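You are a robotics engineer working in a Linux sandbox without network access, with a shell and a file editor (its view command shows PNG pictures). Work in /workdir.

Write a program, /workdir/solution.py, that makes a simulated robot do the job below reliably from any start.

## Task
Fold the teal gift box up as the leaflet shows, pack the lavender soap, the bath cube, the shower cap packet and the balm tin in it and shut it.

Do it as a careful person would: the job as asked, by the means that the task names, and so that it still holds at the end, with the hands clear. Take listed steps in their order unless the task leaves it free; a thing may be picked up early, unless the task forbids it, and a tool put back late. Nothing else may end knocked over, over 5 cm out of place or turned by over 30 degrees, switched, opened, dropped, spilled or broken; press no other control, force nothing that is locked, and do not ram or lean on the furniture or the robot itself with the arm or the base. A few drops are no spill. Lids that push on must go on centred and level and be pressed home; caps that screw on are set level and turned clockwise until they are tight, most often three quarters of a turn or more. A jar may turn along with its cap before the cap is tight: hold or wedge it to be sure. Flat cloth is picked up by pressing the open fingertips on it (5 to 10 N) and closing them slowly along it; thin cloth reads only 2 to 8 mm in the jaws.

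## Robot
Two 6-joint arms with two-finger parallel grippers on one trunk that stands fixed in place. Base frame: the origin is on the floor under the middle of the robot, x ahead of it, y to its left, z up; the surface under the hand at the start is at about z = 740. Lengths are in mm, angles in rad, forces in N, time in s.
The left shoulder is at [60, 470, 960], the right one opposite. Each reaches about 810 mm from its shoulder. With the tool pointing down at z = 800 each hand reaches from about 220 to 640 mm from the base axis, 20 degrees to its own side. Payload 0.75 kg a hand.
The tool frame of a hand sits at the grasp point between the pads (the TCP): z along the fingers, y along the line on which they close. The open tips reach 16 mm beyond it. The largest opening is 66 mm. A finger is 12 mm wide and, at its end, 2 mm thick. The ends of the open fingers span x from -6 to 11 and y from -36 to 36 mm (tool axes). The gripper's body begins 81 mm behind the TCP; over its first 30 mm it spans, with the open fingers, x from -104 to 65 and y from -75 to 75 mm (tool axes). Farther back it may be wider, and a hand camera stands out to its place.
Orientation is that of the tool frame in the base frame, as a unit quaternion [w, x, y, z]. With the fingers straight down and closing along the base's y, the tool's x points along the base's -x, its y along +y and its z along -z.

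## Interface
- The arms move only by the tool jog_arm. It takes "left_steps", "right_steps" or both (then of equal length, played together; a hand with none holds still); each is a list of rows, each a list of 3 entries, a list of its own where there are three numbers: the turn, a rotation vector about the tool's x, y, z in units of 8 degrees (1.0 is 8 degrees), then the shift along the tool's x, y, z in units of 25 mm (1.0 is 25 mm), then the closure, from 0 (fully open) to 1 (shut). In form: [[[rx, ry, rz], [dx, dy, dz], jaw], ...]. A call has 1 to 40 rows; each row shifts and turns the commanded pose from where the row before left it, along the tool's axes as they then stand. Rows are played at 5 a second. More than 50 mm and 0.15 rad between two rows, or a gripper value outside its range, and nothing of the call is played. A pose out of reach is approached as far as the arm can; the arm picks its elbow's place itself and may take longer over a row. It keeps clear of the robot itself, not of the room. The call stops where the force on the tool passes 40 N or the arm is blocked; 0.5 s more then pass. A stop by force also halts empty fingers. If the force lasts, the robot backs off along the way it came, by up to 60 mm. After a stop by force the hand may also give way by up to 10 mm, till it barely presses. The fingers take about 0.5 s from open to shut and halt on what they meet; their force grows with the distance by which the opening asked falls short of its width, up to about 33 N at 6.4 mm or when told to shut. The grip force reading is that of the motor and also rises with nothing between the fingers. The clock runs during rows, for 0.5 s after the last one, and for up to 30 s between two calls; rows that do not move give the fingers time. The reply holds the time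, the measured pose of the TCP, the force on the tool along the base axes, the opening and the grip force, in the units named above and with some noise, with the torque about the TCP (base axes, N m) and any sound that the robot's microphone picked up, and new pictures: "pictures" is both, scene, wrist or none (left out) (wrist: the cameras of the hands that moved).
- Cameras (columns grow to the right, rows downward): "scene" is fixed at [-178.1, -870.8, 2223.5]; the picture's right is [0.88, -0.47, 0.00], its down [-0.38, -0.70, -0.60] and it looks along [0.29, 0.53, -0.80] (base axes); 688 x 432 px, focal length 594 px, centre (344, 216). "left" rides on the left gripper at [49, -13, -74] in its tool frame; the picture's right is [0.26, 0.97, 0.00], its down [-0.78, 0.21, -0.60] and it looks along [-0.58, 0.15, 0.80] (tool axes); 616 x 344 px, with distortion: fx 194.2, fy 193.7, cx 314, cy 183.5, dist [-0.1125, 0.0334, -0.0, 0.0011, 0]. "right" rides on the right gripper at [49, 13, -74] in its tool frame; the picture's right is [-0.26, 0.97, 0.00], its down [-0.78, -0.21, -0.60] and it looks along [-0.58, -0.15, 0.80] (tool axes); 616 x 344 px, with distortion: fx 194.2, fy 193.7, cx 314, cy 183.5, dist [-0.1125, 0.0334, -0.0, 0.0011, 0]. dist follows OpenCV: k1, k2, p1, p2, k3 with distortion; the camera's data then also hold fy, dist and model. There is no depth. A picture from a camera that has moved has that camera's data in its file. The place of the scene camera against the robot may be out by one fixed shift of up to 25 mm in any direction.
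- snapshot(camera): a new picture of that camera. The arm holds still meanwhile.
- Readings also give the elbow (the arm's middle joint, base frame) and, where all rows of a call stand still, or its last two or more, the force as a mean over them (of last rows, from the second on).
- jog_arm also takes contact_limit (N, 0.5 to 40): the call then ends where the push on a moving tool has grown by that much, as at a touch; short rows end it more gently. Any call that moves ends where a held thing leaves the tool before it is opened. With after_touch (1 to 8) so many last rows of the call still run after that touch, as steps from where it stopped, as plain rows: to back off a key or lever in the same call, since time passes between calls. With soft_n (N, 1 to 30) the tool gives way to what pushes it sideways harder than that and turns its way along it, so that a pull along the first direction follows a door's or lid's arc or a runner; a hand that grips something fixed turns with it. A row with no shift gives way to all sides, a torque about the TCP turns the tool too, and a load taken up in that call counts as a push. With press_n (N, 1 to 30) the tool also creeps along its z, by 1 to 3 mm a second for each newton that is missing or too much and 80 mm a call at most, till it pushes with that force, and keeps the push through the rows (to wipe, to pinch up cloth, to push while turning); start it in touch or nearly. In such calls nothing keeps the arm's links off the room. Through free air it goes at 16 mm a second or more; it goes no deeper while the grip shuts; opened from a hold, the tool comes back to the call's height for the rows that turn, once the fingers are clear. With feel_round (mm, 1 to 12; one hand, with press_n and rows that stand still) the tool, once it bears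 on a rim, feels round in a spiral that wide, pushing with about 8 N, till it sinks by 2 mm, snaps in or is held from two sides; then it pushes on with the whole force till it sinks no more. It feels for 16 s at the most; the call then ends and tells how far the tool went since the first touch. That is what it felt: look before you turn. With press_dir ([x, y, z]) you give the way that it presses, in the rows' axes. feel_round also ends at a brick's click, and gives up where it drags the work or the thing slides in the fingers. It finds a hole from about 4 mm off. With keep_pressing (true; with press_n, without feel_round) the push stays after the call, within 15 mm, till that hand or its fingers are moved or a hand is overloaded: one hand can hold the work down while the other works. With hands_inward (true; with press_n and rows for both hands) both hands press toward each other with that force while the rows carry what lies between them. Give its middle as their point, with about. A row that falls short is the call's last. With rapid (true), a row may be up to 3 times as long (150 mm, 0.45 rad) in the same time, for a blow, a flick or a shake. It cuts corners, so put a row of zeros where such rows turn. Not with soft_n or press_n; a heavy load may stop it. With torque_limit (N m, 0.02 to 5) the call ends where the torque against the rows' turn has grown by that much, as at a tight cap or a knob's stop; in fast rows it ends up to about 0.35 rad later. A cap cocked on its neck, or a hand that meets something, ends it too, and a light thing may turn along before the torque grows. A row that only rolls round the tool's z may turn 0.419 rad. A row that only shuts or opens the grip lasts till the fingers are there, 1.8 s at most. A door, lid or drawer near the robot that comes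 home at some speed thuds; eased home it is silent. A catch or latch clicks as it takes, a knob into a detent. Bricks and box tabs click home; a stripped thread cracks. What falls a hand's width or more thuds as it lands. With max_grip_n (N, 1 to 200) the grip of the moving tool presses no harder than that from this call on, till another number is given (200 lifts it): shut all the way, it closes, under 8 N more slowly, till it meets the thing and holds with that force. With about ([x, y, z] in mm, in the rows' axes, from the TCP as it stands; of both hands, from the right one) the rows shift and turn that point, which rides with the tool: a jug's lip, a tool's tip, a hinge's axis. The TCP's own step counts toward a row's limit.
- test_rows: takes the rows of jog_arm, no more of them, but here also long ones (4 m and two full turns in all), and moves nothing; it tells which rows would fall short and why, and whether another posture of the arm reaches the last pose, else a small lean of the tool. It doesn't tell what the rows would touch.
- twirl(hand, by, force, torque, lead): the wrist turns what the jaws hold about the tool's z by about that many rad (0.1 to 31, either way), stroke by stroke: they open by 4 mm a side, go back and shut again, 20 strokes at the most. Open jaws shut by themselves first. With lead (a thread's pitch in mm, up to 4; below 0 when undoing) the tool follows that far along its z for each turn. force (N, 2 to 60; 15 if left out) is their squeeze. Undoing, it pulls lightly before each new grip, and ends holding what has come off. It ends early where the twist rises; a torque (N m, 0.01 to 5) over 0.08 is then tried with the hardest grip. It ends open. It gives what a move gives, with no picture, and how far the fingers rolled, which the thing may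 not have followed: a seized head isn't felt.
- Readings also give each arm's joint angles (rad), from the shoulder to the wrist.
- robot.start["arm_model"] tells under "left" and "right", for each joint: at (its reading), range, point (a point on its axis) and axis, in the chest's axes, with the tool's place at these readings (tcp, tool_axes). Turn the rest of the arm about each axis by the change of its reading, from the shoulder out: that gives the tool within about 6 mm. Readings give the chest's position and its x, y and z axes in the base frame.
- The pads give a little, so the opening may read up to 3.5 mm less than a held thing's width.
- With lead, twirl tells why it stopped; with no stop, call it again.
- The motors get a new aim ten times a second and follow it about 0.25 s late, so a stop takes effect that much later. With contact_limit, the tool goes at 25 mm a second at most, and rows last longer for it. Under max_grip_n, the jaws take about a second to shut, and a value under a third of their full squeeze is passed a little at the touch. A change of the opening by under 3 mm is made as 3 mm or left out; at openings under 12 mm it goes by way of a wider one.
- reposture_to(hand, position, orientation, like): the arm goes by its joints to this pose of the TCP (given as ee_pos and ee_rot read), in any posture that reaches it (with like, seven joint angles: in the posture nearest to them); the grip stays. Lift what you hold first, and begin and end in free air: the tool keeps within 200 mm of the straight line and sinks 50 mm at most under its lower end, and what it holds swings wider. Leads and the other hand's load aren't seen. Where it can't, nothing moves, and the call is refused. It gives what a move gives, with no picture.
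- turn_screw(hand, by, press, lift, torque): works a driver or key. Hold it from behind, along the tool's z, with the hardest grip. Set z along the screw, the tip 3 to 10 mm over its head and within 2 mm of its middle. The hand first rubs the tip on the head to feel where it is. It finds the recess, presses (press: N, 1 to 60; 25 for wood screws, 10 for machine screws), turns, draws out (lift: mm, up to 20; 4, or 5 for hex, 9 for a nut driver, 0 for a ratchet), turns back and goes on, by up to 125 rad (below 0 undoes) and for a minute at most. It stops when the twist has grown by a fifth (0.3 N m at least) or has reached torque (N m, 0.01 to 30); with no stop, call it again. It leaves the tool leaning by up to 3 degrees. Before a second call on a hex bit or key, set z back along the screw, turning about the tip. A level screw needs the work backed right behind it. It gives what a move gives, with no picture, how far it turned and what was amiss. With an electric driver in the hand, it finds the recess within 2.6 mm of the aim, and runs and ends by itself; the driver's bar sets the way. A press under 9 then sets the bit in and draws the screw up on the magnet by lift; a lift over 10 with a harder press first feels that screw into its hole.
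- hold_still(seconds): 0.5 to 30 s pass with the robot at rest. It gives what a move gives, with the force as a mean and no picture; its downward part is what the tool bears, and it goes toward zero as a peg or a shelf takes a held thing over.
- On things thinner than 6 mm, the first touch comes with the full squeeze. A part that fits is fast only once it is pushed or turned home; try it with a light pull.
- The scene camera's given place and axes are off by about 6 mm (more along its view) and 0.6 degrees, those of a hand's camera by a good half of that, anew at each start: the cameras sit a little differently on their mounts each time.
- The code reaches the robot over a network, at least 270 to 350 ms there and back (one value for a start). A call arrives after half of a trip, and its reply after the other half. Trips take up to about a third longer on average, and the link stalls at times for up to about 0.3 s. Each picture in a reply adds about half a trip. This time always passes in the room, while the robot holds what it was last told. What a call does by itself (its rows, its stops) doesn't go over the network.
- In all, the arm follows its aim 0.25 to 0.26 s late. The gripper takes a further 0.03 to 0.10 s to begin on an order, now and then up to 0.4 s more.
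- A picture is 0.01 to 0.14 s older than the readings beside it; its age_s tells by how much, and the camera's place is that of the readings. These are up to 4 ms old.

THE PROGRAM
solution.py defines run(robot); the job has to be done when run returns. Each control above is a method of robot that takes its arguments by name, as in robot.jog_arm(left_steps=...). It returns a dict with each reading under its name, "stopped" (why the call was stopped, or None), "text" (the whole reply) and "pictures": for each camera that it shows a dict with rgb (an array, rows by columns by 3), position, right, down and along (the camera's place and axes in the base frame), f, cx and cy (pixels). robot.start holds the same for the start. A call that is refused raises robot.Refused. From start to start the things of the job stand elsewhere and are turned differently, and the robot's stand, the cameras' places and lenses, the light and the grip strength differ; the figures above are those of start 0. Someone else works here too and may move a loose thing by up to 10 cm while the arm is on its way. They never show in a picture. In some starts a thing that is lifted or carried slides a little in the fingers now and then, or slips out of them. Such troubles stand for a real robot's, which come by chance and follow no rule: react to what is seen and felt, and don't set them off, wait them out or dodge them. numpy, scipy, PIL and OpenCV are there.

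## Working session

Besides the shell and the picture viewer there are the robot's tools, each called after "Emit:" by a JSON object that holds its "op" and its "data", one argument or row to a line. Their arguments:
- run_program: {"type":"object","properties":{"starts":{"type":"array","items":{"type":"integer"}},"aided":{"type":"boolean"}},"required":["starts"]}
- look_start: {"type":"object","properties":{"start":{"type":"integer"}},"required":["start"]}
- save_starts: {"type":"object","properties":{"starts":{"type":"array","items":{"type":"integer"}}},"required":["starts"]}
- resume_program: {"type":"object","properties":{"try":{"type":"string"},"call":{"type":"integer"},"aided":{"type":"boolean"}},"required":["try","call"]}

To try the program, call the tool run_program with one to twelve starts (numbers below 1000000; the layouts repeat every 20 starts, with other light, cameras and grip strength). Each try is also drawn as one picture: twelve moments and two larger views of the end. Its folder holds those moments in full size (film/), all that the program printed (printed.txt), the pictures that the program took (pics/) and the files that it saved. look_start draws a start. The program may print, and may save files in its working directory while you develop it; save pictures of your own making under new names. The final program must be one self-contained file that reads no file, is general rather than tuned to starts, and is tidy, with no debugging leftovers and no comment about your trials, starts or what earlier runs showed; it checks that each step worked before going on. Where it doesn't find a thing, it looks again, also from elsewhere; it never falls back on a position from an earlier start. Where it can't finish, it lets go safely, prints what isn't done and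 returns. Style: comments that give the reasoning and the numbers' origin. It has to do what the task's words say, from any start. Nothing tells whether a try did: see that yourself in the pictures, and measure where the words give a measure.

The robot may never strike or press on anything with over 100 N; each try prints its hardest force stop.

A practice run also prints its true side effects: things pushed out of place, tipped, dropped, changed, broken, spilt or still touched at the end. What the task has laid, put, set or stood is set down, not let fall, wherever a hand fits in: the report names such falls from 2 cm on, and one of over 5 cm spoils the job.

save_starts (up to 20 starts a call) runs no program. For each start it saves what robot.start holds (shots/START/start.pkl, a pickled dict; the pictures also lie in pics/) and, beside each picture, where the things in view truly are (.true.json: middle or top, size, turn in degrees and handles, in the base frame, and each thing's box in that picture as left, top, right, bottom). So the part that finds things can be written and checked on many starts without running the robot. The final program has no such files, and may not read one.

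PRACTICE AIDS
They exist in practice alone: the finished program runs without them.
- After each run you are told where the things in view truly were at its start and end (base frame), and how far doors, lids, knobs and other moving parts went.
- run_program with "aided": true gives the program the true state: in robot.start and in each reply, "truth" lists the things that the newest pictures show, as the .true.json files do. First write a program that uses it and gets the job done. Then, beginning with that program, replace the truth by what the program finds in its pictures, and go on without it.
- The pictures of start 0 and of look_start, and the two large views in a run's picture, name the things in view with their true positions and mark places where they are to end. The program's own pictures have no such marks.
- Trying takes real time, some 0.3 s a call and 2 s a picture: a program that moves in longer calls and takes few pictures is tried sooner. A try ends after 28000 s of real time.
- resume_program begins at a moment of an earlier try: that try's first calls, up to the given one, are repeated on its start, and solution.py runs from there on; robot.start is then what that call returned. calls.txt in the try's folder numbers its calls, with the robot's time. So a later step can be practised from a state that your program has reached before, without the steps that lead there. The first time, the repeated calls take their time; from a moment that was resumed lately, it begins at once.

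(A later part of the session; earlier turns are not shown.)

```bash
cd /workdir && cat src/30_box.py src/70_fold.py
```

```text
# --------------------------------------------------------------------------
# The box, as rigid panels on hinges.  Box frame: origin on the table under
# the middle of the floor, +y toward the lid.  Outlines (mm) were measured on
# the flat blank; names end in + or - for the side in x.
# --------------------------------------------------------------------------
CARD = 1.9


def _panels():
    def both(half):
        return half + [(-x, y) for x, y in half[::-1]]

    # name: (parent, point on the hinge, axis about which it folds up, outline)
    table = {
        'floor': (None, (0, 0), (1, 0), both([(96, -79.5), (96, 79.5)])),
        'front': ('floor', (0, -79.5), (-1, 0), both([(95.5, -131.5), (95.5, -79.5)])),
        'top': ('front', (0, -131.5), (-1, 0), both([(94, -136.5), (94, -131.5)])),
        'inner': ('top', (0, -136.5), (-1, 0), both([(91, -187.5), (93.7, -136.5)])),
        'back': ('floor', (0, 79.5), (1, 0), both([(95.5, 79.5), (95.5, 131.5)])),
        'lid': ('back', (0, 131.5), (1, 0), both([(93, 131.5), (93, 283.6)])),
        'flap': ('lid', (0, 283.6), (1, 0), both([(88.2, 283.6), (76.6, 328)])),
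    }
    for s, tag in ((1, '+'), (-1, '-')):
        def mirrored(points):
            return [(s * x, y) for x, y in points][::s]

        table['side' + tag] = ('floor', (96 * s, 0), (0, -s), mirrored([(96, -77), (148, -77), (148, 77), (96, 77)]))
        table['ear_f' + tag] = ('side' + tag, (122 * s, -77), (-1, 0), mirrored(
            [(98, -137.8), (136.6, -137.8), (146.6, -117.6), (146.6, -77), (98, -77)]))
        table['ear_b' + tag] = ('side' + tag, (122 * s, 77), (1, 0), mirrored(
            [(98, 77), (146.6, 77), (146.6, 113.7), (136.6, 133.8), (98, 133.8)]))
        table['wing' + tag] = ('lid', (93 * s, 208), (0, -s), mirrored(
            [(93, 135.6), (108.2, 141.2), (123, 157.8), (137.5, 184.8), (137.5, 261.1), (93, 278.8)]))
    return {name: (parent, np.r_[point, CARD / 2], np.r_[axis, 0.0], np.array(outline, float))
            for name, (parent, point, axis, outline) in table.items()}


PANELS = _panels()
NAMES = list(PANELS)
CREASES = NAMES[1:]


class Box:
    """Pose of the floor and the angle (degrees) of each crease."""

    def __init__(self, pose, angles=None):
        self.pose = pose
        self.angles = dict.fromkeys(CREASES, 0.0)
        self.angles.update(angles or {})

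    def but(self, changes=None, pose=None):
        return Box(self.pose if pose is None else pose, {**self.angles, **(changes or {})})

    def frames(self):
        """For each panel, the transform from its place in the flat blank to the base frame."""
        out = {'floor': self.pose}
        for name in CREASES:
            parent, point, axis, _ = PANELS[name]
            R = rotm(axis * rad(self.angles[name]))
            out[name] = out[parent] @ frame(R, point - R @ point)
        return out


def _edge_samples(step=6.0):
    """Points along the panels' rims: panel, point, outward direction, and whether it is a hinge."""
    rows = []
    hinges = [(NAMES.index(n), NAMES.index(PANELS[n][0]), PANELS[n][1][:2], PANELS[n][2][:2]) for n in CREASES]
    for i, name in enumerate(NAMES):
        outline = PANELS[name][3]
        for a, b in zip(outline, np.roll(outline, -1, 0)):
            length = np.linalg.norm(b - a)
            if length < 8:
                continue
            d = (b - a) / length
            mate = -1
            for child, parent, point, axis in hinges:
                if i in (child, parent) and abs(d @ axis) > 0.999 and abs((a - point) @ [-d[1], d[0]]) < 0.1:
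                    mate = child + parent - i
            for u in np.linspace(3, length - 3, int(length / step) + 1):
                p = a + d * u
                tab = name == 'inner' and p[1] < -187 and 36 < abs(p[0]) < 72
                rows.append((i, p[0], p[1] - 2 * tab, d[1], -d[0], mate))
    rows = np.array(rows)
    zero = np.zeros((len(rows), 1))
    return rows[:, 0].astype(int), np.hstack([rows[:, 1:3], zero + CARD / 2]), np.hstack([rows[:, 3:5], zero]), \
        rows[:, 5].astype(int)


RIM_PANEL, RIM_POINT, RIM_OUT, RIM_MATE = _edge_samples()


def panel_hits(frames, origin, rays):
    """Distance along each ray to each panel (inf where it misses), rays x panels."""
    out = np.full((len(rays), len(NAMES)), np.inf)
    for i, name in enumerate(NAMES):
        back = inv(frames[name])
        o, d = apply(back, origin), rays @ back[:3, :3].T
        t = (CARD / 2 - o[2]) / np.where(np.abs(d[:, 2]) < 1e-9, 1e-9, d[:, 2])
        p = o[:2] + t[:, None] * d[:, :2]
        outline = PANELS[name][3]
        edge = np.roll(outline, -1, 0) - outline
        normal = np.c_[edge[:, 1], -edge[:, 0]]
        inside = np.all(p @ normal.T <= (outline * normal).sum(1), 1) & (t > 0)
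        out[inside, i] = t[inside]
    return out



# --------------------------------------------------------------------------
# Folding
# --------------------------------------------------------------------------
UP = np.array([0, 0, 1.0])
TRAVEL_Z = TABLE_Z + 95     # fingertips pass over standing walls at this height
PRESS = 20.0                # N on the tip that holds the card; it must not slide under a pinch of half that
LEVEL = -deg(CARD / OPEN)   # roll of a hand with one tip on the card and one on the table
# crease: (width of the panel beyond it, place along it where the fingers work)
FLAT_CREASES = {'side+': (52, -40), 'side-': (52, -40), 'wing+': (44.5, 235), 'wing-': (44.5, 235),
                'flap': (44.4, 0), 'top': (56, 0)}


class Crease:
    """A crease that lies on the table, and the poses of a hand that works across it."""

    def __init__(self, box, name, arm, lean):
        _, point, axis, _ = PANELS[name]
        self.name, self.arm = name, arm
        self.width, place = FLAT_CREASES[name]
        along = np.abs(axis)
        R = box.pose[:3, :3]
        self.hinge = apply(box.pose, point * (1 - along) + along * place)
        self.axis, self.out = R @ axis, R @ np.cross(UP, axis)
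        # The hand leans along the crease toward its shoulder, with the camera on the low side.
        self.toward = self.axis * np.sign(self.axis @ (SHOULDER[arm.name] - self.hinge))
        self.axes = tool_axes(-UP * np.cos(rad(lean)) - self.toward * np.sin(rad(lean)), self.toward)

    def foot(self, inset):
        """The place on the card, `inset` behind the crease, where the inner fingertip stands."""
        return self.hinge - self.out * inset + UP * CARD / 2

    def pose(self, inset, roll, width):
        """The hand rolled the way the panel folds; its 2 mm thick tip then stands on its outer corner."""
        return tips_at(rotm(self.axis * rad(roll)) @ self.axes, self.foot(inset) + UP * 1.8 * np.sin(rad(roll)),
                       self.out, width)

    def across(self, T):
        return T[:3, 1] * np.sign(T[:3, 1] @ self.out)

    def roll_of(self, T):
        return deg(np.arcsin(self.across(T)[2]))

    def steepest(self, width):
        """The largest roll at which the gripper's body clears the card and the arm has reach to spare."""
        corners = block_points(np.array(BODY, float))
        for roll in range(56, 25, -1):
            T = self.pose(25, roll, width)
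            if apply(T, corners)[:, 2].min() > TABLE_Z + 4 and in_range(self.arm.joints(T), 0.08):
                break
        return roll

    def inset_for(self, peak):
        """Inset at which a panel, wedged with its edge on the inner pad, stands at `peak`."""
        roll = self.steepest(10)
        return np.clip(self.width * np.sin(rad(peak - 90 - roll)) / np.cos(rad(roll)), 16, self.width - 6)

    def state(self, arm):
        tip = apply(arm.pose, TIP) - self.across(arm.pose) * arm.width / 2 - self.foot(0)
        return 'roll %.1f w %.1f A(%.0f %.0f %.1f) Fz %.0f' % (self.roll_of(arm.pose), arm.width, -tip @ self.out, tip @ self.axis, tip[2] - TIP_HALF * abs(arm.pose[2, 0]), arm.felt[2])


class Folder(Station):
    def take_sides(self):
        lid_left = self.box.pose[1, 1] > 0
        self.front, self.back = (self.arms[h] for h in (HANDS[::-1] if lid_left else HANDS))
        self.near = -1 if lid_left else 1       # sign of the box's x on the robot's side
        self.station = on_table(400, 65 * self.front.side, 0 if lid_left else np.pi)

    # -- getting about ------------------------------------------------------
    def drawn_back(self, T):
        """The pose at travel height from which the hand comes down to T: back along its lean, away from the other hand."""
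        along = self.box.pose[:3, 1]
        slant = np.clip(T[:3, 2] @ along / T[2, 2], -0.7, 0.7)
        return shifted(T, (UP + along * slant) * max(0, TRAVEL_Z - apply(T, TIP)[2]))

    def rise(self, path):
        if path.end[2].any():
            path.to(push=0, rows=2).by(UP * 6, rows=2)
        return path.to(self.drawn_back(path.end[0]), speed=100)

    def go_over(self, arm, T, opening, short=0.0):
        """Up, across and down to `short` mm above T."""
        if not arm.aim_known:
            self.play(self.rise(Path(arm)))
            self.regain_aim(arm)
        T = shifted(T, UP * short)
        self.play(self.rise(Path(arm)).swing(self.drawn_back(T), opening).to(T, speed=90), learn=True)

    def hold_pose(self, arm, x, y, lean, turn=0.0):
        """Both fingertips on the card at (x, y) of the box; the hand leans to its own side."""
        own = self.box.pose[:3, :3] @ Rz(rad(turn)) @ (0, 1 if arm is self.back else -1, 0)
        R = tool_axes(-UP * np.cos(rad(lean)) - own * np.sin(rad(lean)), own)
        return tips_at(R, apply(self.box.pose, (x, y, CARD)))

    def hold(self, arm, x, y, lean, turn=0.0, press=14.0, opening=OPEN):
        T = self.hold_pose(arm, x, y, lean, turn)
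        self.go_over(arm, T, opening, short=6)
        self.play(Path(arm).to(T, rows=2).to(push=-UP * press, rows=3))

    def let_go(self, *arms):
        self.play(*[self.rise(Path(arm)) for arm in arms])

    # -- moving the blank ---------------------------------------------------
    def drag(self, goal):
        self.hold(self.front, 0, -40, 25, press=7)
        self.hold(self.back, 0, 170, 25, press=7)
        paths = []
        start = self.box.pose
        n = int(max(apart(start, goal)[0], 200 * apart(start, goal)[1]) / 8) + 2
        for arm in (self.front, self.back):
            path, grip = Path(arm), inv(start) @ arm.goal
            for u in np.arange(1, n + 1) / n:
                T = blend(start, goal, u) @ grip
                way = unit(T[:3, 3] - path.end[0][:3, 3])
                path.to(T, push=7 * (0.4 * way - UP), rows=1)
            paths.append(path.to(push=-7 * UP, rows=1))
        self.play(*paths)
        self.let_go(self.front, self.back)
        self.box = self.box.but(pose=goal)

    # -- creases that lie on the table ---------------------------------------
    def pinch_move(self, path, force):
        """A panel that flips over feels to the robot like a thing lost from the grip; that is no reason to stop."""
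        try:
            self.play(path, max_grip_n=force)
        except Stopped:
            if 'left the tool' not in (self.reply['stopped'] or ''):
                raise

    def lift_from_flat(self, arm, c, bias):
        """Pinch between the panel's edge and a tip pressed on the card behind the crease, and roll the hand.

        The 2 mm edge is only met if both tips stand firm, so the roll is set by its reading first."""
        inset, roll = OPEN - 5 - c.width, LEVEL - 0.5
        self.go_over(arm, c.pose(inset, roll, OPEN), OPEN, short=6)
        self.settle(arm)
        self.play(Path(arm).to(c.pose(inset, roll, OPEN), rows=2).to(push=-PRESS * UP, rows=3))
        for _ in range(2):
            miss = LEVEL + bias - c.roll_of(arm.pose)
            if abs(miss) > 0.3:
                roll = np.clip(roll + 1.3 * miss, LEVEL - 3, LEVEL + 3)
                self.play(Path(arm).to(c.pose(inset, roll, OPEN), rows=1))
        span = inset + c.width
        self.pinch_move(Path(arm).to(c.pose(inset, roll, span), opening=span - 8, rows=3), 7)
        print('   catch cmd %.1f' % roll, c.state(arm))
        if arm.width > span - 6:
            span = arm.width
            self.pinch_move(Path(arm).to(c.pose(inset, 9, span), opening=span - 10, push=-PRESS * UP, at=c.foot(inset), speed=50)
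                            .to(c.pose(inset, c.steepest(span - 6), span - 5), opening=span - 18, speed=100), 7)
            self.debug(c.state(arm), arm)

    def squeeze_over(self, arm, c, angle, peak):
        """Fold a panel that stands at `angle` on to about `peak`.

        The outer finger carries the edge until it slides up the pad, then wedges the panel against the inner one."""
        inset = min(OPEN - 5 - c.width * np.cos(rad(angle)), c.inset_for(peak))
        self.go_over(arm, c.pose(inset, 3, OPEN), OPEN, short=6)
        self.play(Path(arm).to(c.pose(inset, 3, OPEN), rows=2).to(push=-PRESS * UP, at=c.foot(inset), rows=3))
        roll, closing = 3.0, 10.0
        for _ in range(10):
            before, steepest = arm.width, c.steepest(max(arm.width - 13, 0))
            if roll >= steepest - 1 and (closing < 3 or before < 4):
                break
            roll = min(steepest, roll + (15 if closing < 8 else 8))
            self.pinch_move(Path(arm).to(c.pose(inset, roll, max(before - closing, 0)), opening=max(before - 13, 0),
                                         push=-PRESS * UP, at=c.foot(inset), speed=80), 11)
            closing = before - arm.width
            print('   ', c.state(arm))
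        self.debug('squeezed a=%.0f' % inset, arm)

    def slip_off(self, arm, c):
        """Open with the inner tip in its place, and lift the fingers off."""
        T = arm.goal
        T = shifted(T, c.across(T) * (OPEN - arm.width) / 2)
        path = Path(arm).to(T, opening=OPEN, rows=int((OPEN - arm.width) / 15) + 2).to(push=0, rows=2)
        path.by(UP * 5, rows=1).by(UP * 22 - c.out * 8, speed=100)
        self.play(path.to(shifted(c.pose(25, 0, OPEN), UP * (TRAVEL_Z - TABLE_Z)), speed=150), max_grip_n=200)

    def crease(self, arm, name, lean, rest):
        """Fold a panel so far over that it springs back to about `rest` degrees."""
        peak = (rest + 5) / 0.58 + 4
        for attempt in range(9):
            angle = self.box.angles[name] + (self.box.angles['inner'] if name == 'top' else 0)
            if angle > rest - 3:
                return
            c = Crease(self.box, name, arm, lean)
            if angle < 10:
                self.lift_from_flat(arm, c, (0.2, 0.6, -0.2)[attempt % 3] + angle / 3)
            else:
                self.squeeze_over(arm, c, angle, peak)
            self.slip_off(arm, c)
            self.see('after', arm.name, 'scene')
        raise Failed('the %s would not fold' % name)
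```

```bash
cd /workdir && cat src/40_vision.py src/50_calib.py src/60_eyes.py
```

```text
# --------------------------------------------------------------------------
# Pictures
# --------------------------------------------------------------------------
class View:
    """One picture with its camera; `pose` is the camera's (x right, y down, z along)."""

    def __init__(self, name, data):
        self.name = name
        self.rgb = data['rgb']
        self.f = np.array([data['f'], data.get('fy', data['f'])])
        self.centre = np.array([data['cx'], data['cy']]) - 0.5     # pixel middles are whole numbers
        self.dist = np.array(data.get('dist', np.zeros(5)), float)
        U, _, V = np.linalg.svd(np.array([data['right'], data['down'], data['along']]).T)
        self.given = self.pose = frame(U @ V, data['position'])
        image = self.rgb.astype(np.float32)
        self.red, self.green = image[..., 0].copy(), image[..., 1].copy()
        r, g, b = cv2.split(cv2.GaussianBlur(image, (0, 0), 0.7))
        teal = (g - r > 0.25 * g + 5) & (b > 0.6 * g) & (b < 1.45 * g)
        dark = (np.maximum(np.maximum(r, g), b) < 70) & ~teal       # the robot
        self.teal, self.dark = teal.astype(np.float32), dark.astype(np.float32)
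        self.light = 1 - self.teal - self.dark

    def project(self, P, pose=None):
        """Pixels of points, and which of them are in the picture."""
        X = apply(inv(self.pose if pose is None else pose), P)
        z = np.maximum(X[..., 2], 1e-3)
        x, y = X[..., 0] / z, X[..., 1] / z
        r2 = x * x + y * y
        k1, k2, p1, p2, k3 = self.dist
        gain = 1 + r2 * (k1 + r2 * (k2 + r2 * k3))
        uv = np.stack([x * gain + 2 * p1 * x * y + p2 * (r2 + 2 * x * x),
                       y * gain + p1 * (r2 + 2 * y * y) + 2 * p2 * x * y], -1) * self.f + self.centre
        size = np.array(self.rgb.shape[1::-1])
        return np.clip(uv, -1e4, 1e4), (X[..., 2] > 10) & np.all((uv > 1) & (uv < size - 2), -1)

    def sample(self, image, uv, outside=0.0):
        uv = uv.astype(np.float32)
        if uv.ndim == 2:
            return self.sample(image, uv[:, None], outside)[:, 0]
        return cv2.remap(image, uv[..., 0], uv[..., 1], cv2.INTER_LINEAR, borderValue=outside)


class Rims:
    """The rim points of a box that a view should show, and where the picture has them."""

    def __init__(self, view, box, reach, pose=None):
        pose = view.pose if pose is None else pose
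        frames = box.frames()
        F = np.array([frames[n] for n in NAMES])[RIM_PANEL]
        P = np.einsum('nij,nj->ni', F[:, :3, :3], RIM_POINT) + F[:, :3, 3]
        out, face = np.einsum('nij,nj->ni', F[:, :3, :3], RIM_OUT), F[:, :3, 2]
        along = np.cross(face, out)
        ray = P - pose[:3, 3]
        depth = np.linalg.norm(ray, axis=1)
        # `away` is across the line of sight and off the panel; the outer of the card's two faces makes the edge.
        away = unit(np.cross(along, ray))
        away *= np.where((away * out).sum(1) < 0, -1, 1)[:, None]
        lift = np.sign((face * away).sum(1)) * CARD / 2
        P = P + face * lift[:, None]
        pixel = depth / view.f[0]
        hits = panel_hits(frames, pose[:3, 3], unit(P + away * (2.5 * pixel)[:, None] - pose[:3, 3]))
        hidden = panel_hits(frames, pose[:3, 3], unit(P - away * (1.5 * pixel)[:, None] - pose[:3, 3]))
        hidden[np.arange(len(P)), RIM_PANEL] = np.inf
        uv, seen = view.project(P, pose)
        keep = seen & np.isinf(hits.min(1)) & (hidden.min(1) > depth - 4)
        self.view, self.panel = view, RIM_PANEL[keep]
        self.local = RIM_POINT[keep] + np.outer(lift[keep], [0, 0, 1])
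        P, uv = P[keep], uv[keep]
        tangent = unit(view.project(P + along[keep] * 0.5, pose)[0] - uv)
        n = np.c_[tangent[:, 1], -tangent[:, 0]]
        self.normal = n * np.sign(((view.project(P + away[keep] * 0.5, pose)[0] - uv) * n).sum(1))[:, None]
        self.expected = len(P)
        self.found = uv
        if len(P):
            self.search(uv, reach)

    def search(self, uv, reach):
        """Look along each normal for the step from teal to a light background."""
        view = self.view
        s = np.arange(-reach - 3, reach + 3.01, 0.5)
        line = uv[:, None] + s[None, :, None] * self.normal[:, None]
        red = view.sample(view.red, line, np.nan)
        fits = (view.sample(view.teal, line)[:, :-12] > 0.5) & (view.sample(view.light, line)[:, 12:] > 0.5)
        step = np.nan_to_num(red[:, 8:-4] - red[:, 4:-8])
        s = s[6:-6]
        k = np.argmax(step * fits * np.exp(-0.5 * (s / reach) ** 2), 1)
        i = np.arange(len(k))
        good = fits[i, k] & (step[i, k] > 25) & (k > 0) & (k < len(s) - 1)
        k = np.clip(k, 1, len(s) - 2)
        a, b, c = step[i, k - 1], step[i, k], step[i, k + 1]
        # Blur draws the step 0.2 px into the darker card.
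        d = s[k] + 0.5 * np.clip(0.5 * (a - c) / np.minimum(a - 2 * b + c, -1e-6), -1, 1) + 0.2
        self.found = (uv + d[:, None] * self.normal)[good]
        self.panel, self.local, self.normal = self.panel[good], self.local[good], self.normal[good]

    def misses(self, frames, pose=None):
        """Pixels by which the model's rims lie outside those found."""
        F = np.array([frames[n] for n in NAMES])[self.panel]
        P = np.einsum('nij,nj->ni', F[:, :3, :3], self.local) + F[:, :3, 3]
        return ((self.view.project(P, pose)[0] - self.found) * self.normal).sum(1)


def locate_camera(view, box, reaches):
    """Camera pose that lays the box's rims on the picture, its weight matrix, and the points that agree."""
    pose, frames = view.pose, box.frames()
    loose = np.array([100, 100, 100, 20, 20, 20.0])     # mrad, mm: only there to keep poor views solvable
    for reach in reaches:
        rims = Rims(view, box, reach, pose)
        if len(rims.found) < 25:
            return pose, np.zeros((6, 6)), 0
        fit = least_squares(lambda x: np.r_[rims.misses(frames, pose @ twist(x)), x / loose * reach / 10],
                            np.zeros(6), loss='cauchy', f_scale=reach / 6, x_scale=loose, max_nfev=12)
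        pose = pose @ twist(fit.x)
    return pose, fit.jac[:-6].T @ fit.jac[:-6], int((np.abs(fit.fun[:-6]) < 0.7).sum())


def find_blank(views, cell=4.0):
    """Rough pose of the flat blank: its outline is tried at every turn against the teal on the table."""
    xs, ys = np.arange(-100, 1000, cell), np.arange(-800, 800, cell)
    grid = np.stack([*np.meshgrid(xs, ys), np.full((len(ys), len(xs)), TABLE_Z)], -1)
    vote = np.zeros(grid.shape[:2], np.float32)
    for view in views:
        uv, seen = view.project(grid)
        vote += seen * view.sample(view.teal - view.light, uv) * (1.0 if view.name == 'scene' else 0.3)
    half, best = int(370 / cell), (-np.inf,)
    vote = cv2.copyMakeBorder(vote, half, half, half, half, cv2.BORDER_CONSTANT, value=0)
    for yaw in rad(np.arange(0, 360, 3.0)):
        shape = np.zeros((2 * half + 1,) * 2, np.uint8)
        for *_, outline in PANELS.values():
            cv2.fillConvexPoly(shape, np.int32(np.round(outline @ Rz(yaw)[:2, :2].T / cell + half)), 1)
        shape = 2.0 * shape - cv2.dilate(shape, np.ones((13, 13)))      # -1 in a band around it
        _, score, _, (i, j) = cv2.minMaxLoc(cv2.matchTemplate(vote, shape.astype(np.float32), cv2.TM_CCORR))
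        best = max(best, (score, xs[i], ys[j], yaw))
    return on_table(*best[1:]), best[0] * cell ** 2



def fit_box(views, box, loose, slide=10.0, reaches=(10, 6, 3, 3)):
    """The box as the pictures show it, starting from a guess.

    `loose` gives the doubt (degrees) of each crease that may have moved, `slide` that of the box's place (mm).
    Returns the box and the doubts that remain, as (x, y, turn, creases...)."""
    names = list(loose)
    spread = np.r_[slide, slide, slide * 5, [loose[n] for n in names]]

    def varied(x):
        return box.but({n: box.angles[n] + d for n, d in zip(names, x[3:])},
                       box.pose @ frame(Rz(x[2] / 1000), (x[0], x[1], 0)))

    x = np.zeros(len(spread))
    for reach in reaches:
        rims = [Rims(view, varied(x), reach if view.name != 'scene' else max(reach / 2, 2.5)) for view in views]

        def errors(x):
            frames = varied(x).frames()
            return np.concatenate([r.misses(frames) for r in rims] + [x / spread * reach / 3])

        fit = least_squares(errors, x, loss='cauchy', f_scale=reach / 4, x_scale=spread, max_nfev=8)
        x = fit.x
    return varied(x), np.sqrt(np.diag(np.linalg.inv(fit.jac.T @ fit.jac + np.diag(1e-3 / spread ** 2))))

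# --------------------------------------------------------------------------
# Calibration.  The flat blank is a large target of known shape, so a few
# pictures of it give each arm's joint offsets and each camera's true mount.
# --------------------------------------------------------------------------
def rest_pose(hand):
    """Up and to the arm's own side, out of the other arm's way."""
    side = np.sign(SHOULDER[hand][1])
    return frame(Rz(-side * rad(35)) @ DOWN, (290, side * 330, 960))


def calibration_poses(hand, target, count):
    """Poses above the table that show `target` and tell most about the twelve unknowns of an arm."""
    side = np.sign(SHOULDER[hand][1])
    rng = np.random.default_rng(0)
    options = []
    while len(options) < 150:
        p = np.array([rng.uniform(310, 470), side * rng.uniform(-20, 260), rng.uniform(840, 900)])
        fingers = unit(target + np.r_[rng.uniform(-90, 90, 2), 0] - p)
        spin = rng.uniform(-np.pi, np.pi)
        T = frame(tool_axes(fingers, (np.cos(spin), np.sin(spin), 0)), p)
        q = ik(hand, T, USUAL_WRIST)
        if fingers[2] < -0.68 and in_range(q, 0.2) and q[4] > 0.35 and abs(q[3]) < 1.3 and abs(q[5]) < 2:
            J = np.array([untwist(inv(T) @ fk(hand, q + d)) for d in np.eye(6) / 1000]).T
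            options.append((q[5], T, np.hstack([J, np.eye(6)]) / np.array([2, 2, 2, 0.5, 0.5, 0.5])[:, None]))
    known = np.diag(1 / np.r_[[60.0] * 6, [6.0] * 3, [4.0] * 3] ** 2)
    chosen = []
    for _ in range(count):
        best = max(range(len(options)), key=lambda i: np.linalg.slogdet(known + options[i][2].T @ options[i][2])[1])
        chosen.append(options.pop(best))
        known = known + chosen[-1][2].T @ chosen[-1][2]
    return [T for _, T, _ in sorted(chosen, key=lambda c: c[0])]


def solve_calibration(shots, blank):
    """Offsets and mounts of both arms and the blank's pose, from (hand, joints, mount, camera in box frame, weight)."""
    # Spreads as stated for the robot: some degrees a joint; about 0.3 degrees and 4 mm a mount.
    spread = np.r_[np.tile(np.r_[[60.0] * 6, [5.0] * 3, [4.0] * 3], 2), 100, 50, 50]

    def unpack(x):
        pose = on_table(blank[0, 3] + x[25], blank[1, 3] + x[26], yaw_of(blank) + x[24] / 1000)
        return {h: (x[12 * i:12 * i + 6] / 1000, twist(x[12 * i + 6:12 * i + 12])) for i, h in enumerate(HANDS)}, pose

    def errors(x):
        arms, pose = unpack(x)
        return [root @ untwist(inv(pose @ seen) @ fk(h, q + arms[h][0]) @ mount @ arms[h][1])
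                for h, q, mount, seen, root in shots]

    fit = least_squares(lambda x: np.concatenate(errors(x) + [x / spread]), np.zeros(27), x_scale=spread,
                        loss='soft_l1', f_scale=2)
    return (*unpack(fit.x), np.array([np.linalg.norm(e) for e in errors(fit.x)]))


def weight_root(hessian):
    """Whitening for a camera pose: the picture's own doubt (1 px) plus that of the readings (1.5 mrad, 0.4 mm)."""
    cov = np.linalg.inv(hessian + 1e-6 * np.eye(6)) + np.diag([1.5, 1.5, 1.5, 0.4, 0.4, 0.4]) ** 2
    return np.linalg.cholesky(np.linalg.inv(cov)).T


class Station(Rig):
    """The robot together with what it knows about its cameras."""

    def __init__(self, robot):
        super().__init__(robot)
        self.scene_pose = None
        self.mounts = {h: inv(fk(h, self.arms[h].q)) @ View(h, self.picture(h)).given for h in HANDS}

    def picture(self, camera):
        return self.robot.snapshot(camera=camera)['pictures'][camera]

    def look(self, *cameras):
        """New pictures, with the cameras where they truly are."""
        views = [View(name, self.picture(name)) for name in cameras]
        for view in views:
            if view.name != 'scene':
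                arm = self.arms[view.name]
                view.q = ik(arm.name, view.given @ inv(self.mounts[arm.name]), arm.q)
                view.pose = fk(arm.name, view.q + arm.offset) @ self.mounts[arm.name] @ arm.mount
            elif self.scene_pose is not None:
                view.pose = self.scene_pose
        return views

    def rest(self, *arms):
        for arm in arms:
            self.regain_aim(arm)
        self.play(*[Path(arm).swing(rest_pose(arm.name), OPEN) for arm in arms], learn=True)

    def calibrate(self):
        self.rest(*self.arms.values())
        scene, = self.look('scene')
        blank, _ = find_blank([scene])
        shots = []
        for hand, arm in self.arms.items():
            for T in calibration_poses(hand, apply(blank, (0, 60, 0)), 7):
                self.play(Path(arm).swing(T), learn=True)
                view, = self.look(hand)
                start = blank if any(s[0] == hand for s in shots) else find_blank([view])[0]
                seen, hessian, count = locate_camera(view, Box(start), (35, 25, 15, 8, 4, 3))
                if count > 60:
                    shots.append((hand, view.q, self.mounts[hand], inv(start) @ seen, weight_root(hessian)))
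                    found, blank, misfit = solve_calibration(shots, blank)
                    arm.offset, arm.mount = found[hand]
                    arm.goal = arm.pose
            self.rest(arm)
        for hand, arm in self.arms.items():
            arm.offset, arm.mount = found[hand]
            arm.goal = arm.pose
        print('misfit', len(misfit), misfit.max(), 'blank', blank[:2, 3], deg(yaw_of(blank)))
        self.scene_pose = locate_camera(scene, Box(blank), (20, 12, 6, 3, 3))[0]
        return Box(blank)
```

```bash
cd /workdir && cat dev/common.py dev/mk.sh dev/exp13.py dev/dry.py dev/sheet.py dev/lib.py dev/t15.py dev/exp5.py dev/cache.py; ls shots/0 shots/0/pics; ls runs
```

```text
import pickle
np.set_printoptions(precision=1,suppress=True,linewidth=200)
SHORT={'front wall':'front','wall top':'top','inner wall':'inner','back wall':'back','lid':'lid','lid flap':'flap','right side':'side+','left side':'side-','right front ear':'ear_f+','left front ear':'ear_f-','right back ear':'ear_b+','left back ear':'ear_b-','right lid wing':'wing+','left lid wing':'wing-'}
class Spy:
    """passes calls on and logs pictures with the truth"""
    def __init__(s,robot): s.r=robot; s.start=robot.start; s.Refused=robot.Refused; s.truth={}; s.n=0
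    def __getattr__(s,k):
        def f(**kw):
            r=getattr(s.r,k)(**kw); s.n+=1
            if r.get('pictures'):
                for t in r.get('truth',[]): s.truth[t['name']]=t
            for key in r:
                if 'sound' in key or 'hear' in key: print('   SOUND',s.n,key,r[key])
            if r.get('stopped'): print('   STOP',s.n,r['stopped'][:90])
            for key in r:
                if 'out of reach' in key: print('   REACH',s.n,key,r[key])
            return r
        return f
LOG=dict(shots=[],marks={})
def startkey(robot): return [round(v) for v in robot.start['left_ee_pos']+robot.start['right_ee_pos']]
def tpose(tr):
    b=tr['teal gift box']; return on_table(b['centre'][0],b['centre'][1],rad(b['yaw']))
TRUE0={13:(472,1,175),0:(371,22,-149),7:(369,-27,-26),19:(440,63,-177)}
def err(a): return '%s err %s F %s w %.0f'%(a.name[0],a.pose[:3,3]-a.goal[:3,3],a.felt.round(),a.width)
class Dev(Folder):
    def boot(S):
        if RESUME:
            d=pickle.loads(RESUME); S.robot.n=d['n']
            for h,a in S.arms.items(): a.__dict__.update(d['arms'][h])
            S.__dict__.update(d['self']); S.box=Box(*d['box']); S.take_sides(); return d['name']
        k=np.array(startkey(S.robot))
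        S.st=[s for s,c in CAL.items() if c['key'] is not None and np.abs(k-c['key']).max()<2][0]; c=CAL[S.st]
        for h,a in S.arms.items(): a.offset,a.mount,_=[np.array(x) for x in c['cal'][h]]; a.goal=a.pose
        S.scene_pose=np.array(c['scene']); S.box=Box(np.array(c['box'])); S.take_sides(); S.rest(*S.arms.values())
    def mark(S,name):
        own={k:v for k,v in S.__dict__.items() if k not in('robot','arms','reply','box','front','back','lastV')}
        LOG['marks'][name]=pickle.dumps(dict(name=name,n=S.robot.n,arms={h:dict(a.__dict__) for h,a in S.arms.items()},self=own,box=(S.box.pose,S.box.angles)))
        print('== mark',name,'call',S.robot.n); pickle.dump(LOG,open('log.pkl','wb'))
    def show(S,tag,*cams):
        S.robot.truth.clear(); V=S.lastV=S.look(*(cams or ('scene',))); tr=S.robot.truth
        ang={SHORT[n[14:]]:t['now'] for n,t in tr.items() if 'now' in t}; b=tr.get('teal gift box',{})
        print('[%d] %s t=%.0f'%(S.robot.n,tag,S.reply.get('t')),*[round(v) for v in b.get('centre',[])],b.get('yaw'),b.get('tilt') or '',' '.join('%s:%d'%(k,round(v)) for k,v in sorted(ang.items()) if abs(v-S.box.angles[k])>1.4))
        LOG['shots'].append(dict(tag=tag,views=[dict(name=v.name,rgb=v.rgb,f=v.f,centre=v.centre,dist=v.dist,pose=v.pose) for v in V],truth=dict(tr),ang=ang,box=(S.box.pose,dict(S.box.angles)),tools={h:(a.pose,a.width) for h,a in S.arms.items()}))
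        pickle.dump(LOG,open('log.pkl','wb')); return ang
    def debug(S,tag,arm): print('   ',err(arm),end=' '); S.show(tag,arm.name)
    def see(S,tag,*cams):
        ang=S.show(tag,*(cams or ('scene','left','right'))); x,y,w=TRUE0[S.st]
        M=np.array(CAL[S.st]['box'])@inv(on_table(x,y,rad(w)))
        g=S.box.but(ang,M@tpose(S.robot.truth) if 'teal gift box' in S.robot.truth else None); S.box,sd=fit_box(S.lastV,g,{},3.)
        LOG['shots'][-1]['fit']=(S.box.pose,dict(S.box.angles))
        d=untwist(inv(g.pose)@S.box.pose)[2:5]
        if np.abs(d[1:]).max()>4: print('   fit-truth',d,sd)
def steps(robot,todo):
    S=Dev(Spy(robot)); done=S.boot(); names=[n for n,_ in todo]
    for n,f in todo[names.index(done)+1 if done else 0:]:
        f(S); S.play(Path(S.front).wait(1)) if 0 else None; S.robot.hold_still(seconds=.5); S.mark(n)
# usage: mk.sh dev/expN.py [RUNDIR MARK]
cd /workdir
python3 - "$2" "$3" <<'P'
import sys,pickle
r=None
if sys.argv[1]:
    r=pickle.load(open(sys.argv[1]+'/log.pkl','rb'))['marks'][sys.argv[2]]; print('resume at call',pickle.loads(r)['n'])
open('tmp/resume.py','w').write('RESUME=%r\n'%r)
P
cat src/[1-8]*.py dev/cal.py tmp/resume.py dev/common.py "$1" > solution.py
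def sgn(S,sg): return '+' if sg*S.near>0 else '-'
def s_drag(S):
    for _ in range(2):
        S.drag(S.station); S.see('dragged')
        d=apart(S.box.pose,S.station)
        if d[0]<12 and d[1]<rad(4): break
    S.rest(S.back)
def one(n,hand,lean,rest):
    def f(S):
        name=n if isinstance(n,str) else n[0]+sgn(S,n[1]); arm=getattr(S,hand)
        other=S.front if arm is S.back else S.back
        if apart(other.goal,rest_pose(other.name))[0]>5: S.rest(other)
        S.crease(arm,name,lean,rest)
    return f
def run(robot):
    steps(robot,[('drag',s_drag),('far',one(('side',-1),'front',12,78)),('near',one(('side',1),'front',6,78)),('top',one('top','front',6,80)),
      ('wfar',one(('wing',-1),'back',0,90)),('wnear',one(('wing',1),'back',0,90)),('flap',one('flap','back',0,93))])
# dry run of solution.py's steps with an ideal robot: reports reach failures and clearances
import sys,re,pickle
sys.path.insert(0,'/workdir'); src=open('/workdir/solution.py').read(); exec(compile(src,'solution.py','exec')); _p=print
def print(*a,**k): pass
st=int(sys.argv[1]) if len(sys.argv)>1 else 13
s0=pickle.load(open(f'/workdir/shots/{st}/start.pkl','rb'))
class Fake:
    start=s0; Refused=Exception
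    def __getattr__(s,k): return lambda **kw: s0
W={}
def note(k,v,where):
    if v<W.get(k,(1e9,))[0]: W[k]=(v,where)
def play(S,*paths,learn=False,**o):
    rows=max(len(p.steps) for p in paths); plans=[S.aims(p,rows) for p in paths]; who=sys._getframe(1).f_code.co_name+':%d'%sys._getframe(1).f_lineno
    F=S.box.frames()
    for k in range(rows):
        now={h:(a.goal,a.opening) for h,a in S.arms.items()}
        for p,pl in zip(paths,plans):
            T,w,_=(p.steps+[p.end]*rows)[k]; now[p.arm.name]=(T,w); q=pl[0][k][0]
            P=apply(T,block_points(gripper_blocks(w))); body=apply(T,block_points(gripper_blocks(w,False)))
            note('plat',gap_to_blocks(P,PLATFORM),who); note('table',body[:,2].min()-740,who)
            note('leaf',((600-P[:,0])+(P[:,2]-740)*.4).min(),who)
            Wp=T[:3,3]-199.8*T[:3,2]-SHOULDER[p.arm.name]; note('reach',605.8-np.linalg.norm(Wp),who); note('joint',1000*np.minimum(q-Q_LOW,Q_HIGH-q)[[0,1,3,4,5]].min(),who); note('q4',1000*abs(q[4]),who)
            for n in NAMES:
                O=PANELS[n][3]; pts=apply(inv(T)@F[n],RIM_POINT[RIM_PANEL==NAMES.index(n)])
                if len(pts): note('card',gap_to_blocks(pts,gripper_blocks(w,False)),who+' '+n)
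        note('hands',gap_between_hands(*now['left'],*now['right']),who)
    for p,(aims,q,way) in zip(paths,plans):
        a=p.arm; a.q=q; a.aim=q; a.goal,a.opening,a.load=p.end; a.width=a.opening+(5 if 0<a.opening<66 else 0)
Dev.play=play; Dev.regain_aim=lambda S,a:setattr(a,'aim_known',True); Dev.show=lambda *a:{}; Dev.debug=lambda *a:None; Dev.see=lambda *a:None
Station.__init__=lambda S,r:Rig.__init__(S,r)
def mark(S,name):
    _p(name,' | '.join('%s %.0f %s'%(k,v,w if v<(25 if k not in('joint','q4') else 150) else '') for k,(v,w) in W.items())); W.clear()
Dev.mark=mark
def after(meth,fn):
    old=getattr(Dev,meth)
    def new(S,*a,**k): r=old(S,*a,**k); fn(S,*a,**k); return r
    setattr(Dev,meth,new)
after('slip_off',lambda S,arm,c:S.box.angles.update({c.name:min(92,S.box.angles[c.name]*2+35)}))
run(Fake())
# usage: sheet.py RUN_DIR cols scale cams(comma) [tag regex] [crop x0,y0,x1,y1]
import sys,re,pickle,cv2,numpy as np
o=pickle.load(open(sys.argv[1]+'/log.pkl','rb')); cols=int(sys.argv[2]); k=float(sys.argv[3]); cams=sys.argv[4].split(','); pat=sys.argv[5] if len(sys.argv)>5 else '.'
crop=[int(x) for x in sys.argv[6].split(',')] if len(sys.argv)>6 else None
ims=[]
for i,s in enumerate(o['shots']):
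    if not re.search(pat,'%d:%s'%(i,s['tag'])): continue
    for v in s['views']:
        if v['name'] not in cams: continue
        im=((v['rgb'][...,::-1]/255.)**.7*255).astype('u1')
        if crop: im=im[crop[1]:crop[3],crop[0]:crop[2]]
        im=cv2.resize(im,None,fx=k,fy=k,interpolation=cv2.INTER_CUBIC if k>1 else cv2.INTER_AREA); cv2.putText(im,'%d:%s'%(i,s['tag']),(3,14),0,.5,(0,0,255),1); ims.append(im)
H=max(i.shape[0] for i in ims);W=max(i.shape[1] for i in ims)
ims=[cv2.copyMakeBorder(i,0,H-i.shape[0],0,W-i.shape[1],0) for i in ims]
while len(ims)%cols: ims.append(ims[0]*0)
cv2.imwrite('/workdir/tmp/v.png',np.vstack([np.hstack(ims[r:r+cols]) for r in range(0,len(ims),cols)]))
import glob,pickle,json,sys,time
for _f in sorted(glob.glob('/workdir/src/[1-8]*.py')): exec(compile(open(_f).read(),_f,'exec'))
np.set_printoptions(precision=1,suppress=True,linewidth=200)
def start(i):
    s=pickle.load(open(f'/workdir/shots/{i}/start.pkl','rb'))
    if 'pictures' not in s: s['pictures']={k:s[k] for k in('scene','left','right')}
    th={}
    for c in ['scene','left','right']:
        for t in json.load(open(f'/workdir/shots/{i}/pics/000_{c}.true.json'))['things']: th[t['name']]=t
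    return s,th
def draw(view,box,k=1,pose=None,col=(0,0,255),im=None):
    if im is None: im=cv2.resize(view.rgb[...,::-1],None,fx=k,fy=k,interpolation=cv2.INTER_CUBIC)
    F=box.frames()
    for n in NAMES:
        O=PANELS[n][3]; P=np.vstack([a+(b-a)*np.linspace(0,1,12)[:,None] for a,b in zip(O,np.roll(O,-1,0))])
        P=apply(F[n],np.c_[P,0*P[:,0]+CARD/2]); uv,ok=view.project(P,pose); uv=np.int32(((uv+.5)*k-.5)*8)
        for i in range(len(P)-1):
            if ok[i] and ok[i+1]: cv2.line(im,tuple(map(int,uv[i])),tuple(map(int,uv[i+1])),col,1,cv2.LINE_AA,3)
    return im
exec(open('/workdir/dev/lib.py').read())
import itertools
class A: pass
def feas(hand,T):
    q=ik(hand,T,USUAL_WRIST)
    return -1 if q is None else 1000*min(np.minimum(q-Q_LOW,Q_HIGH-q)[[0,1,3,4,5]].min(),abs(q[4])-.2)
def axes(toward,lean,flip): return tool_axes(-UP*np.cos(rad(lean))-toward*np.sin(rad(lean)),toward*(-1 if flip else 1))
def work(box,name,hand,lean,flip,place):
    arm=A(); arm.name=hand; FLAT_CREASES[name]=(FLAT_CREASES[name][0],place); c=Crease(box,name,arm,lean); c.axes=axes(c.toward,lean,flip)
    out=[c.pose(12,r,62) for r in (0,30)]; R=rotm(c.axis*rad(-4))@c.axes
    for a in (10,60,110,165): out.append(tips_at(R,c.hinge+rotm(c.axis*rad(a))@c.out*(c.width-(10 if a>20 else -7)),-c.out,OPEN))
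    return out+[shifted(out[2],UP*80)]
sy=float(sys.argv[1]); box=Box(on_table(400,sy,np.pi))
for names,hand,other,ys,places in ((('side-','side+'),'left','right',(50,60),(-40,-55)),(('wing-','wing+'),'right','left',(155,170),(235,250)),(('top',),'left','right',(60,),(0,)),(('flap',),'right','left',(155,170),(0,))):
    res=[]
    for y,hl,hf,wl,wf,pl in itertools.product(ys,(15,25,40),(0,1),(0,10),(0,1),places):
        own=np.array([0,1. if other=='left' else -1,0]); H=tips_at(axes(own,hl,hf),apply(box.pose,(0,y,CARD)))
        low=apply(H,block_points(np.array(BODY,float)))[:,2].min()-740
        if low<15 or feas(other,H)<60: continue
        W=[T for n in names for T in work(box,n,hand,wl,wf,pl)]
        g=min(gap_between_hands(T,OPEN,H,OPEN) for T in W); f=min(feas(hand,T) for T in W); p=min(gap_to_blocks(apply(T,block_points(gripper_blocks(OPEN))),PLATFORM) for T in W)
        if f>40: res.append((round(g),'hold y %d lean %d flip %d low %d feas %d | work lean %d flip %d place %d feas %d plat %d'%(y,hl,hf,low,feas(other,H),wl,wf,pl,f,p)))
    print(names)
    for r in sorted(res)[::-1][:7]: print('  ',*r)
def run(robot):
    S=Station(robot); box=S.calibrate()
    pickle.dump(dict(key=startkey(robot),cal={h:(a.offset,a.mount,a.trim) for h,a in S.arms.items()},scene=S.scene_pose,box=box.pose),open('log.pkl','wb'))
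import pickle,sys,numpy as np,glob,os
C=pickle.load(open('/workdir/dev/cal.pkl','rb')) if os.path.exists('/workdir/dev/cal.pkl') else {}
for d in sys.argv[1:]:
    o=pickle.load(open(d+'/log.pkl','rb')); st=int(d.rstrip('/').split('start')[1])
    C[st]=dict(key=o.get('key'),cal={h:[np.round(x,6).tolist() for x in v] for h,v in o['cal'].items()},scene=o['scene'].round(6).tolist(),box=o['box'].round(6).tolist())
pickle.dump(C,open('/workdir/dev/cal.pkl','wb'))
open('/workdir/dev/cal.py','w').write('CAL='+repr(C)+'\n')
shots/0:
pics
start.pkl

shots/0/pics:
000_left.json
000_left.png
000_left.true.json
000_right.json
000_right.png
000_right.true.json
000_scene.json
000_scene.png
000_scene.true.json
002_start19
003_start11
003_start19
004_start19
005_start19
006_start19
007_start19
008_start19
009_start0
009_start13
009_start19
009_start7
010_start13
011_start13
012_start13
013_start13
014_start13
015_start13
016_start0
016_start13
017_start19
018_start19
019_start0
019_start13
019_start19
019_start7
020_start19
021_start19
022_start19
023_start19
```

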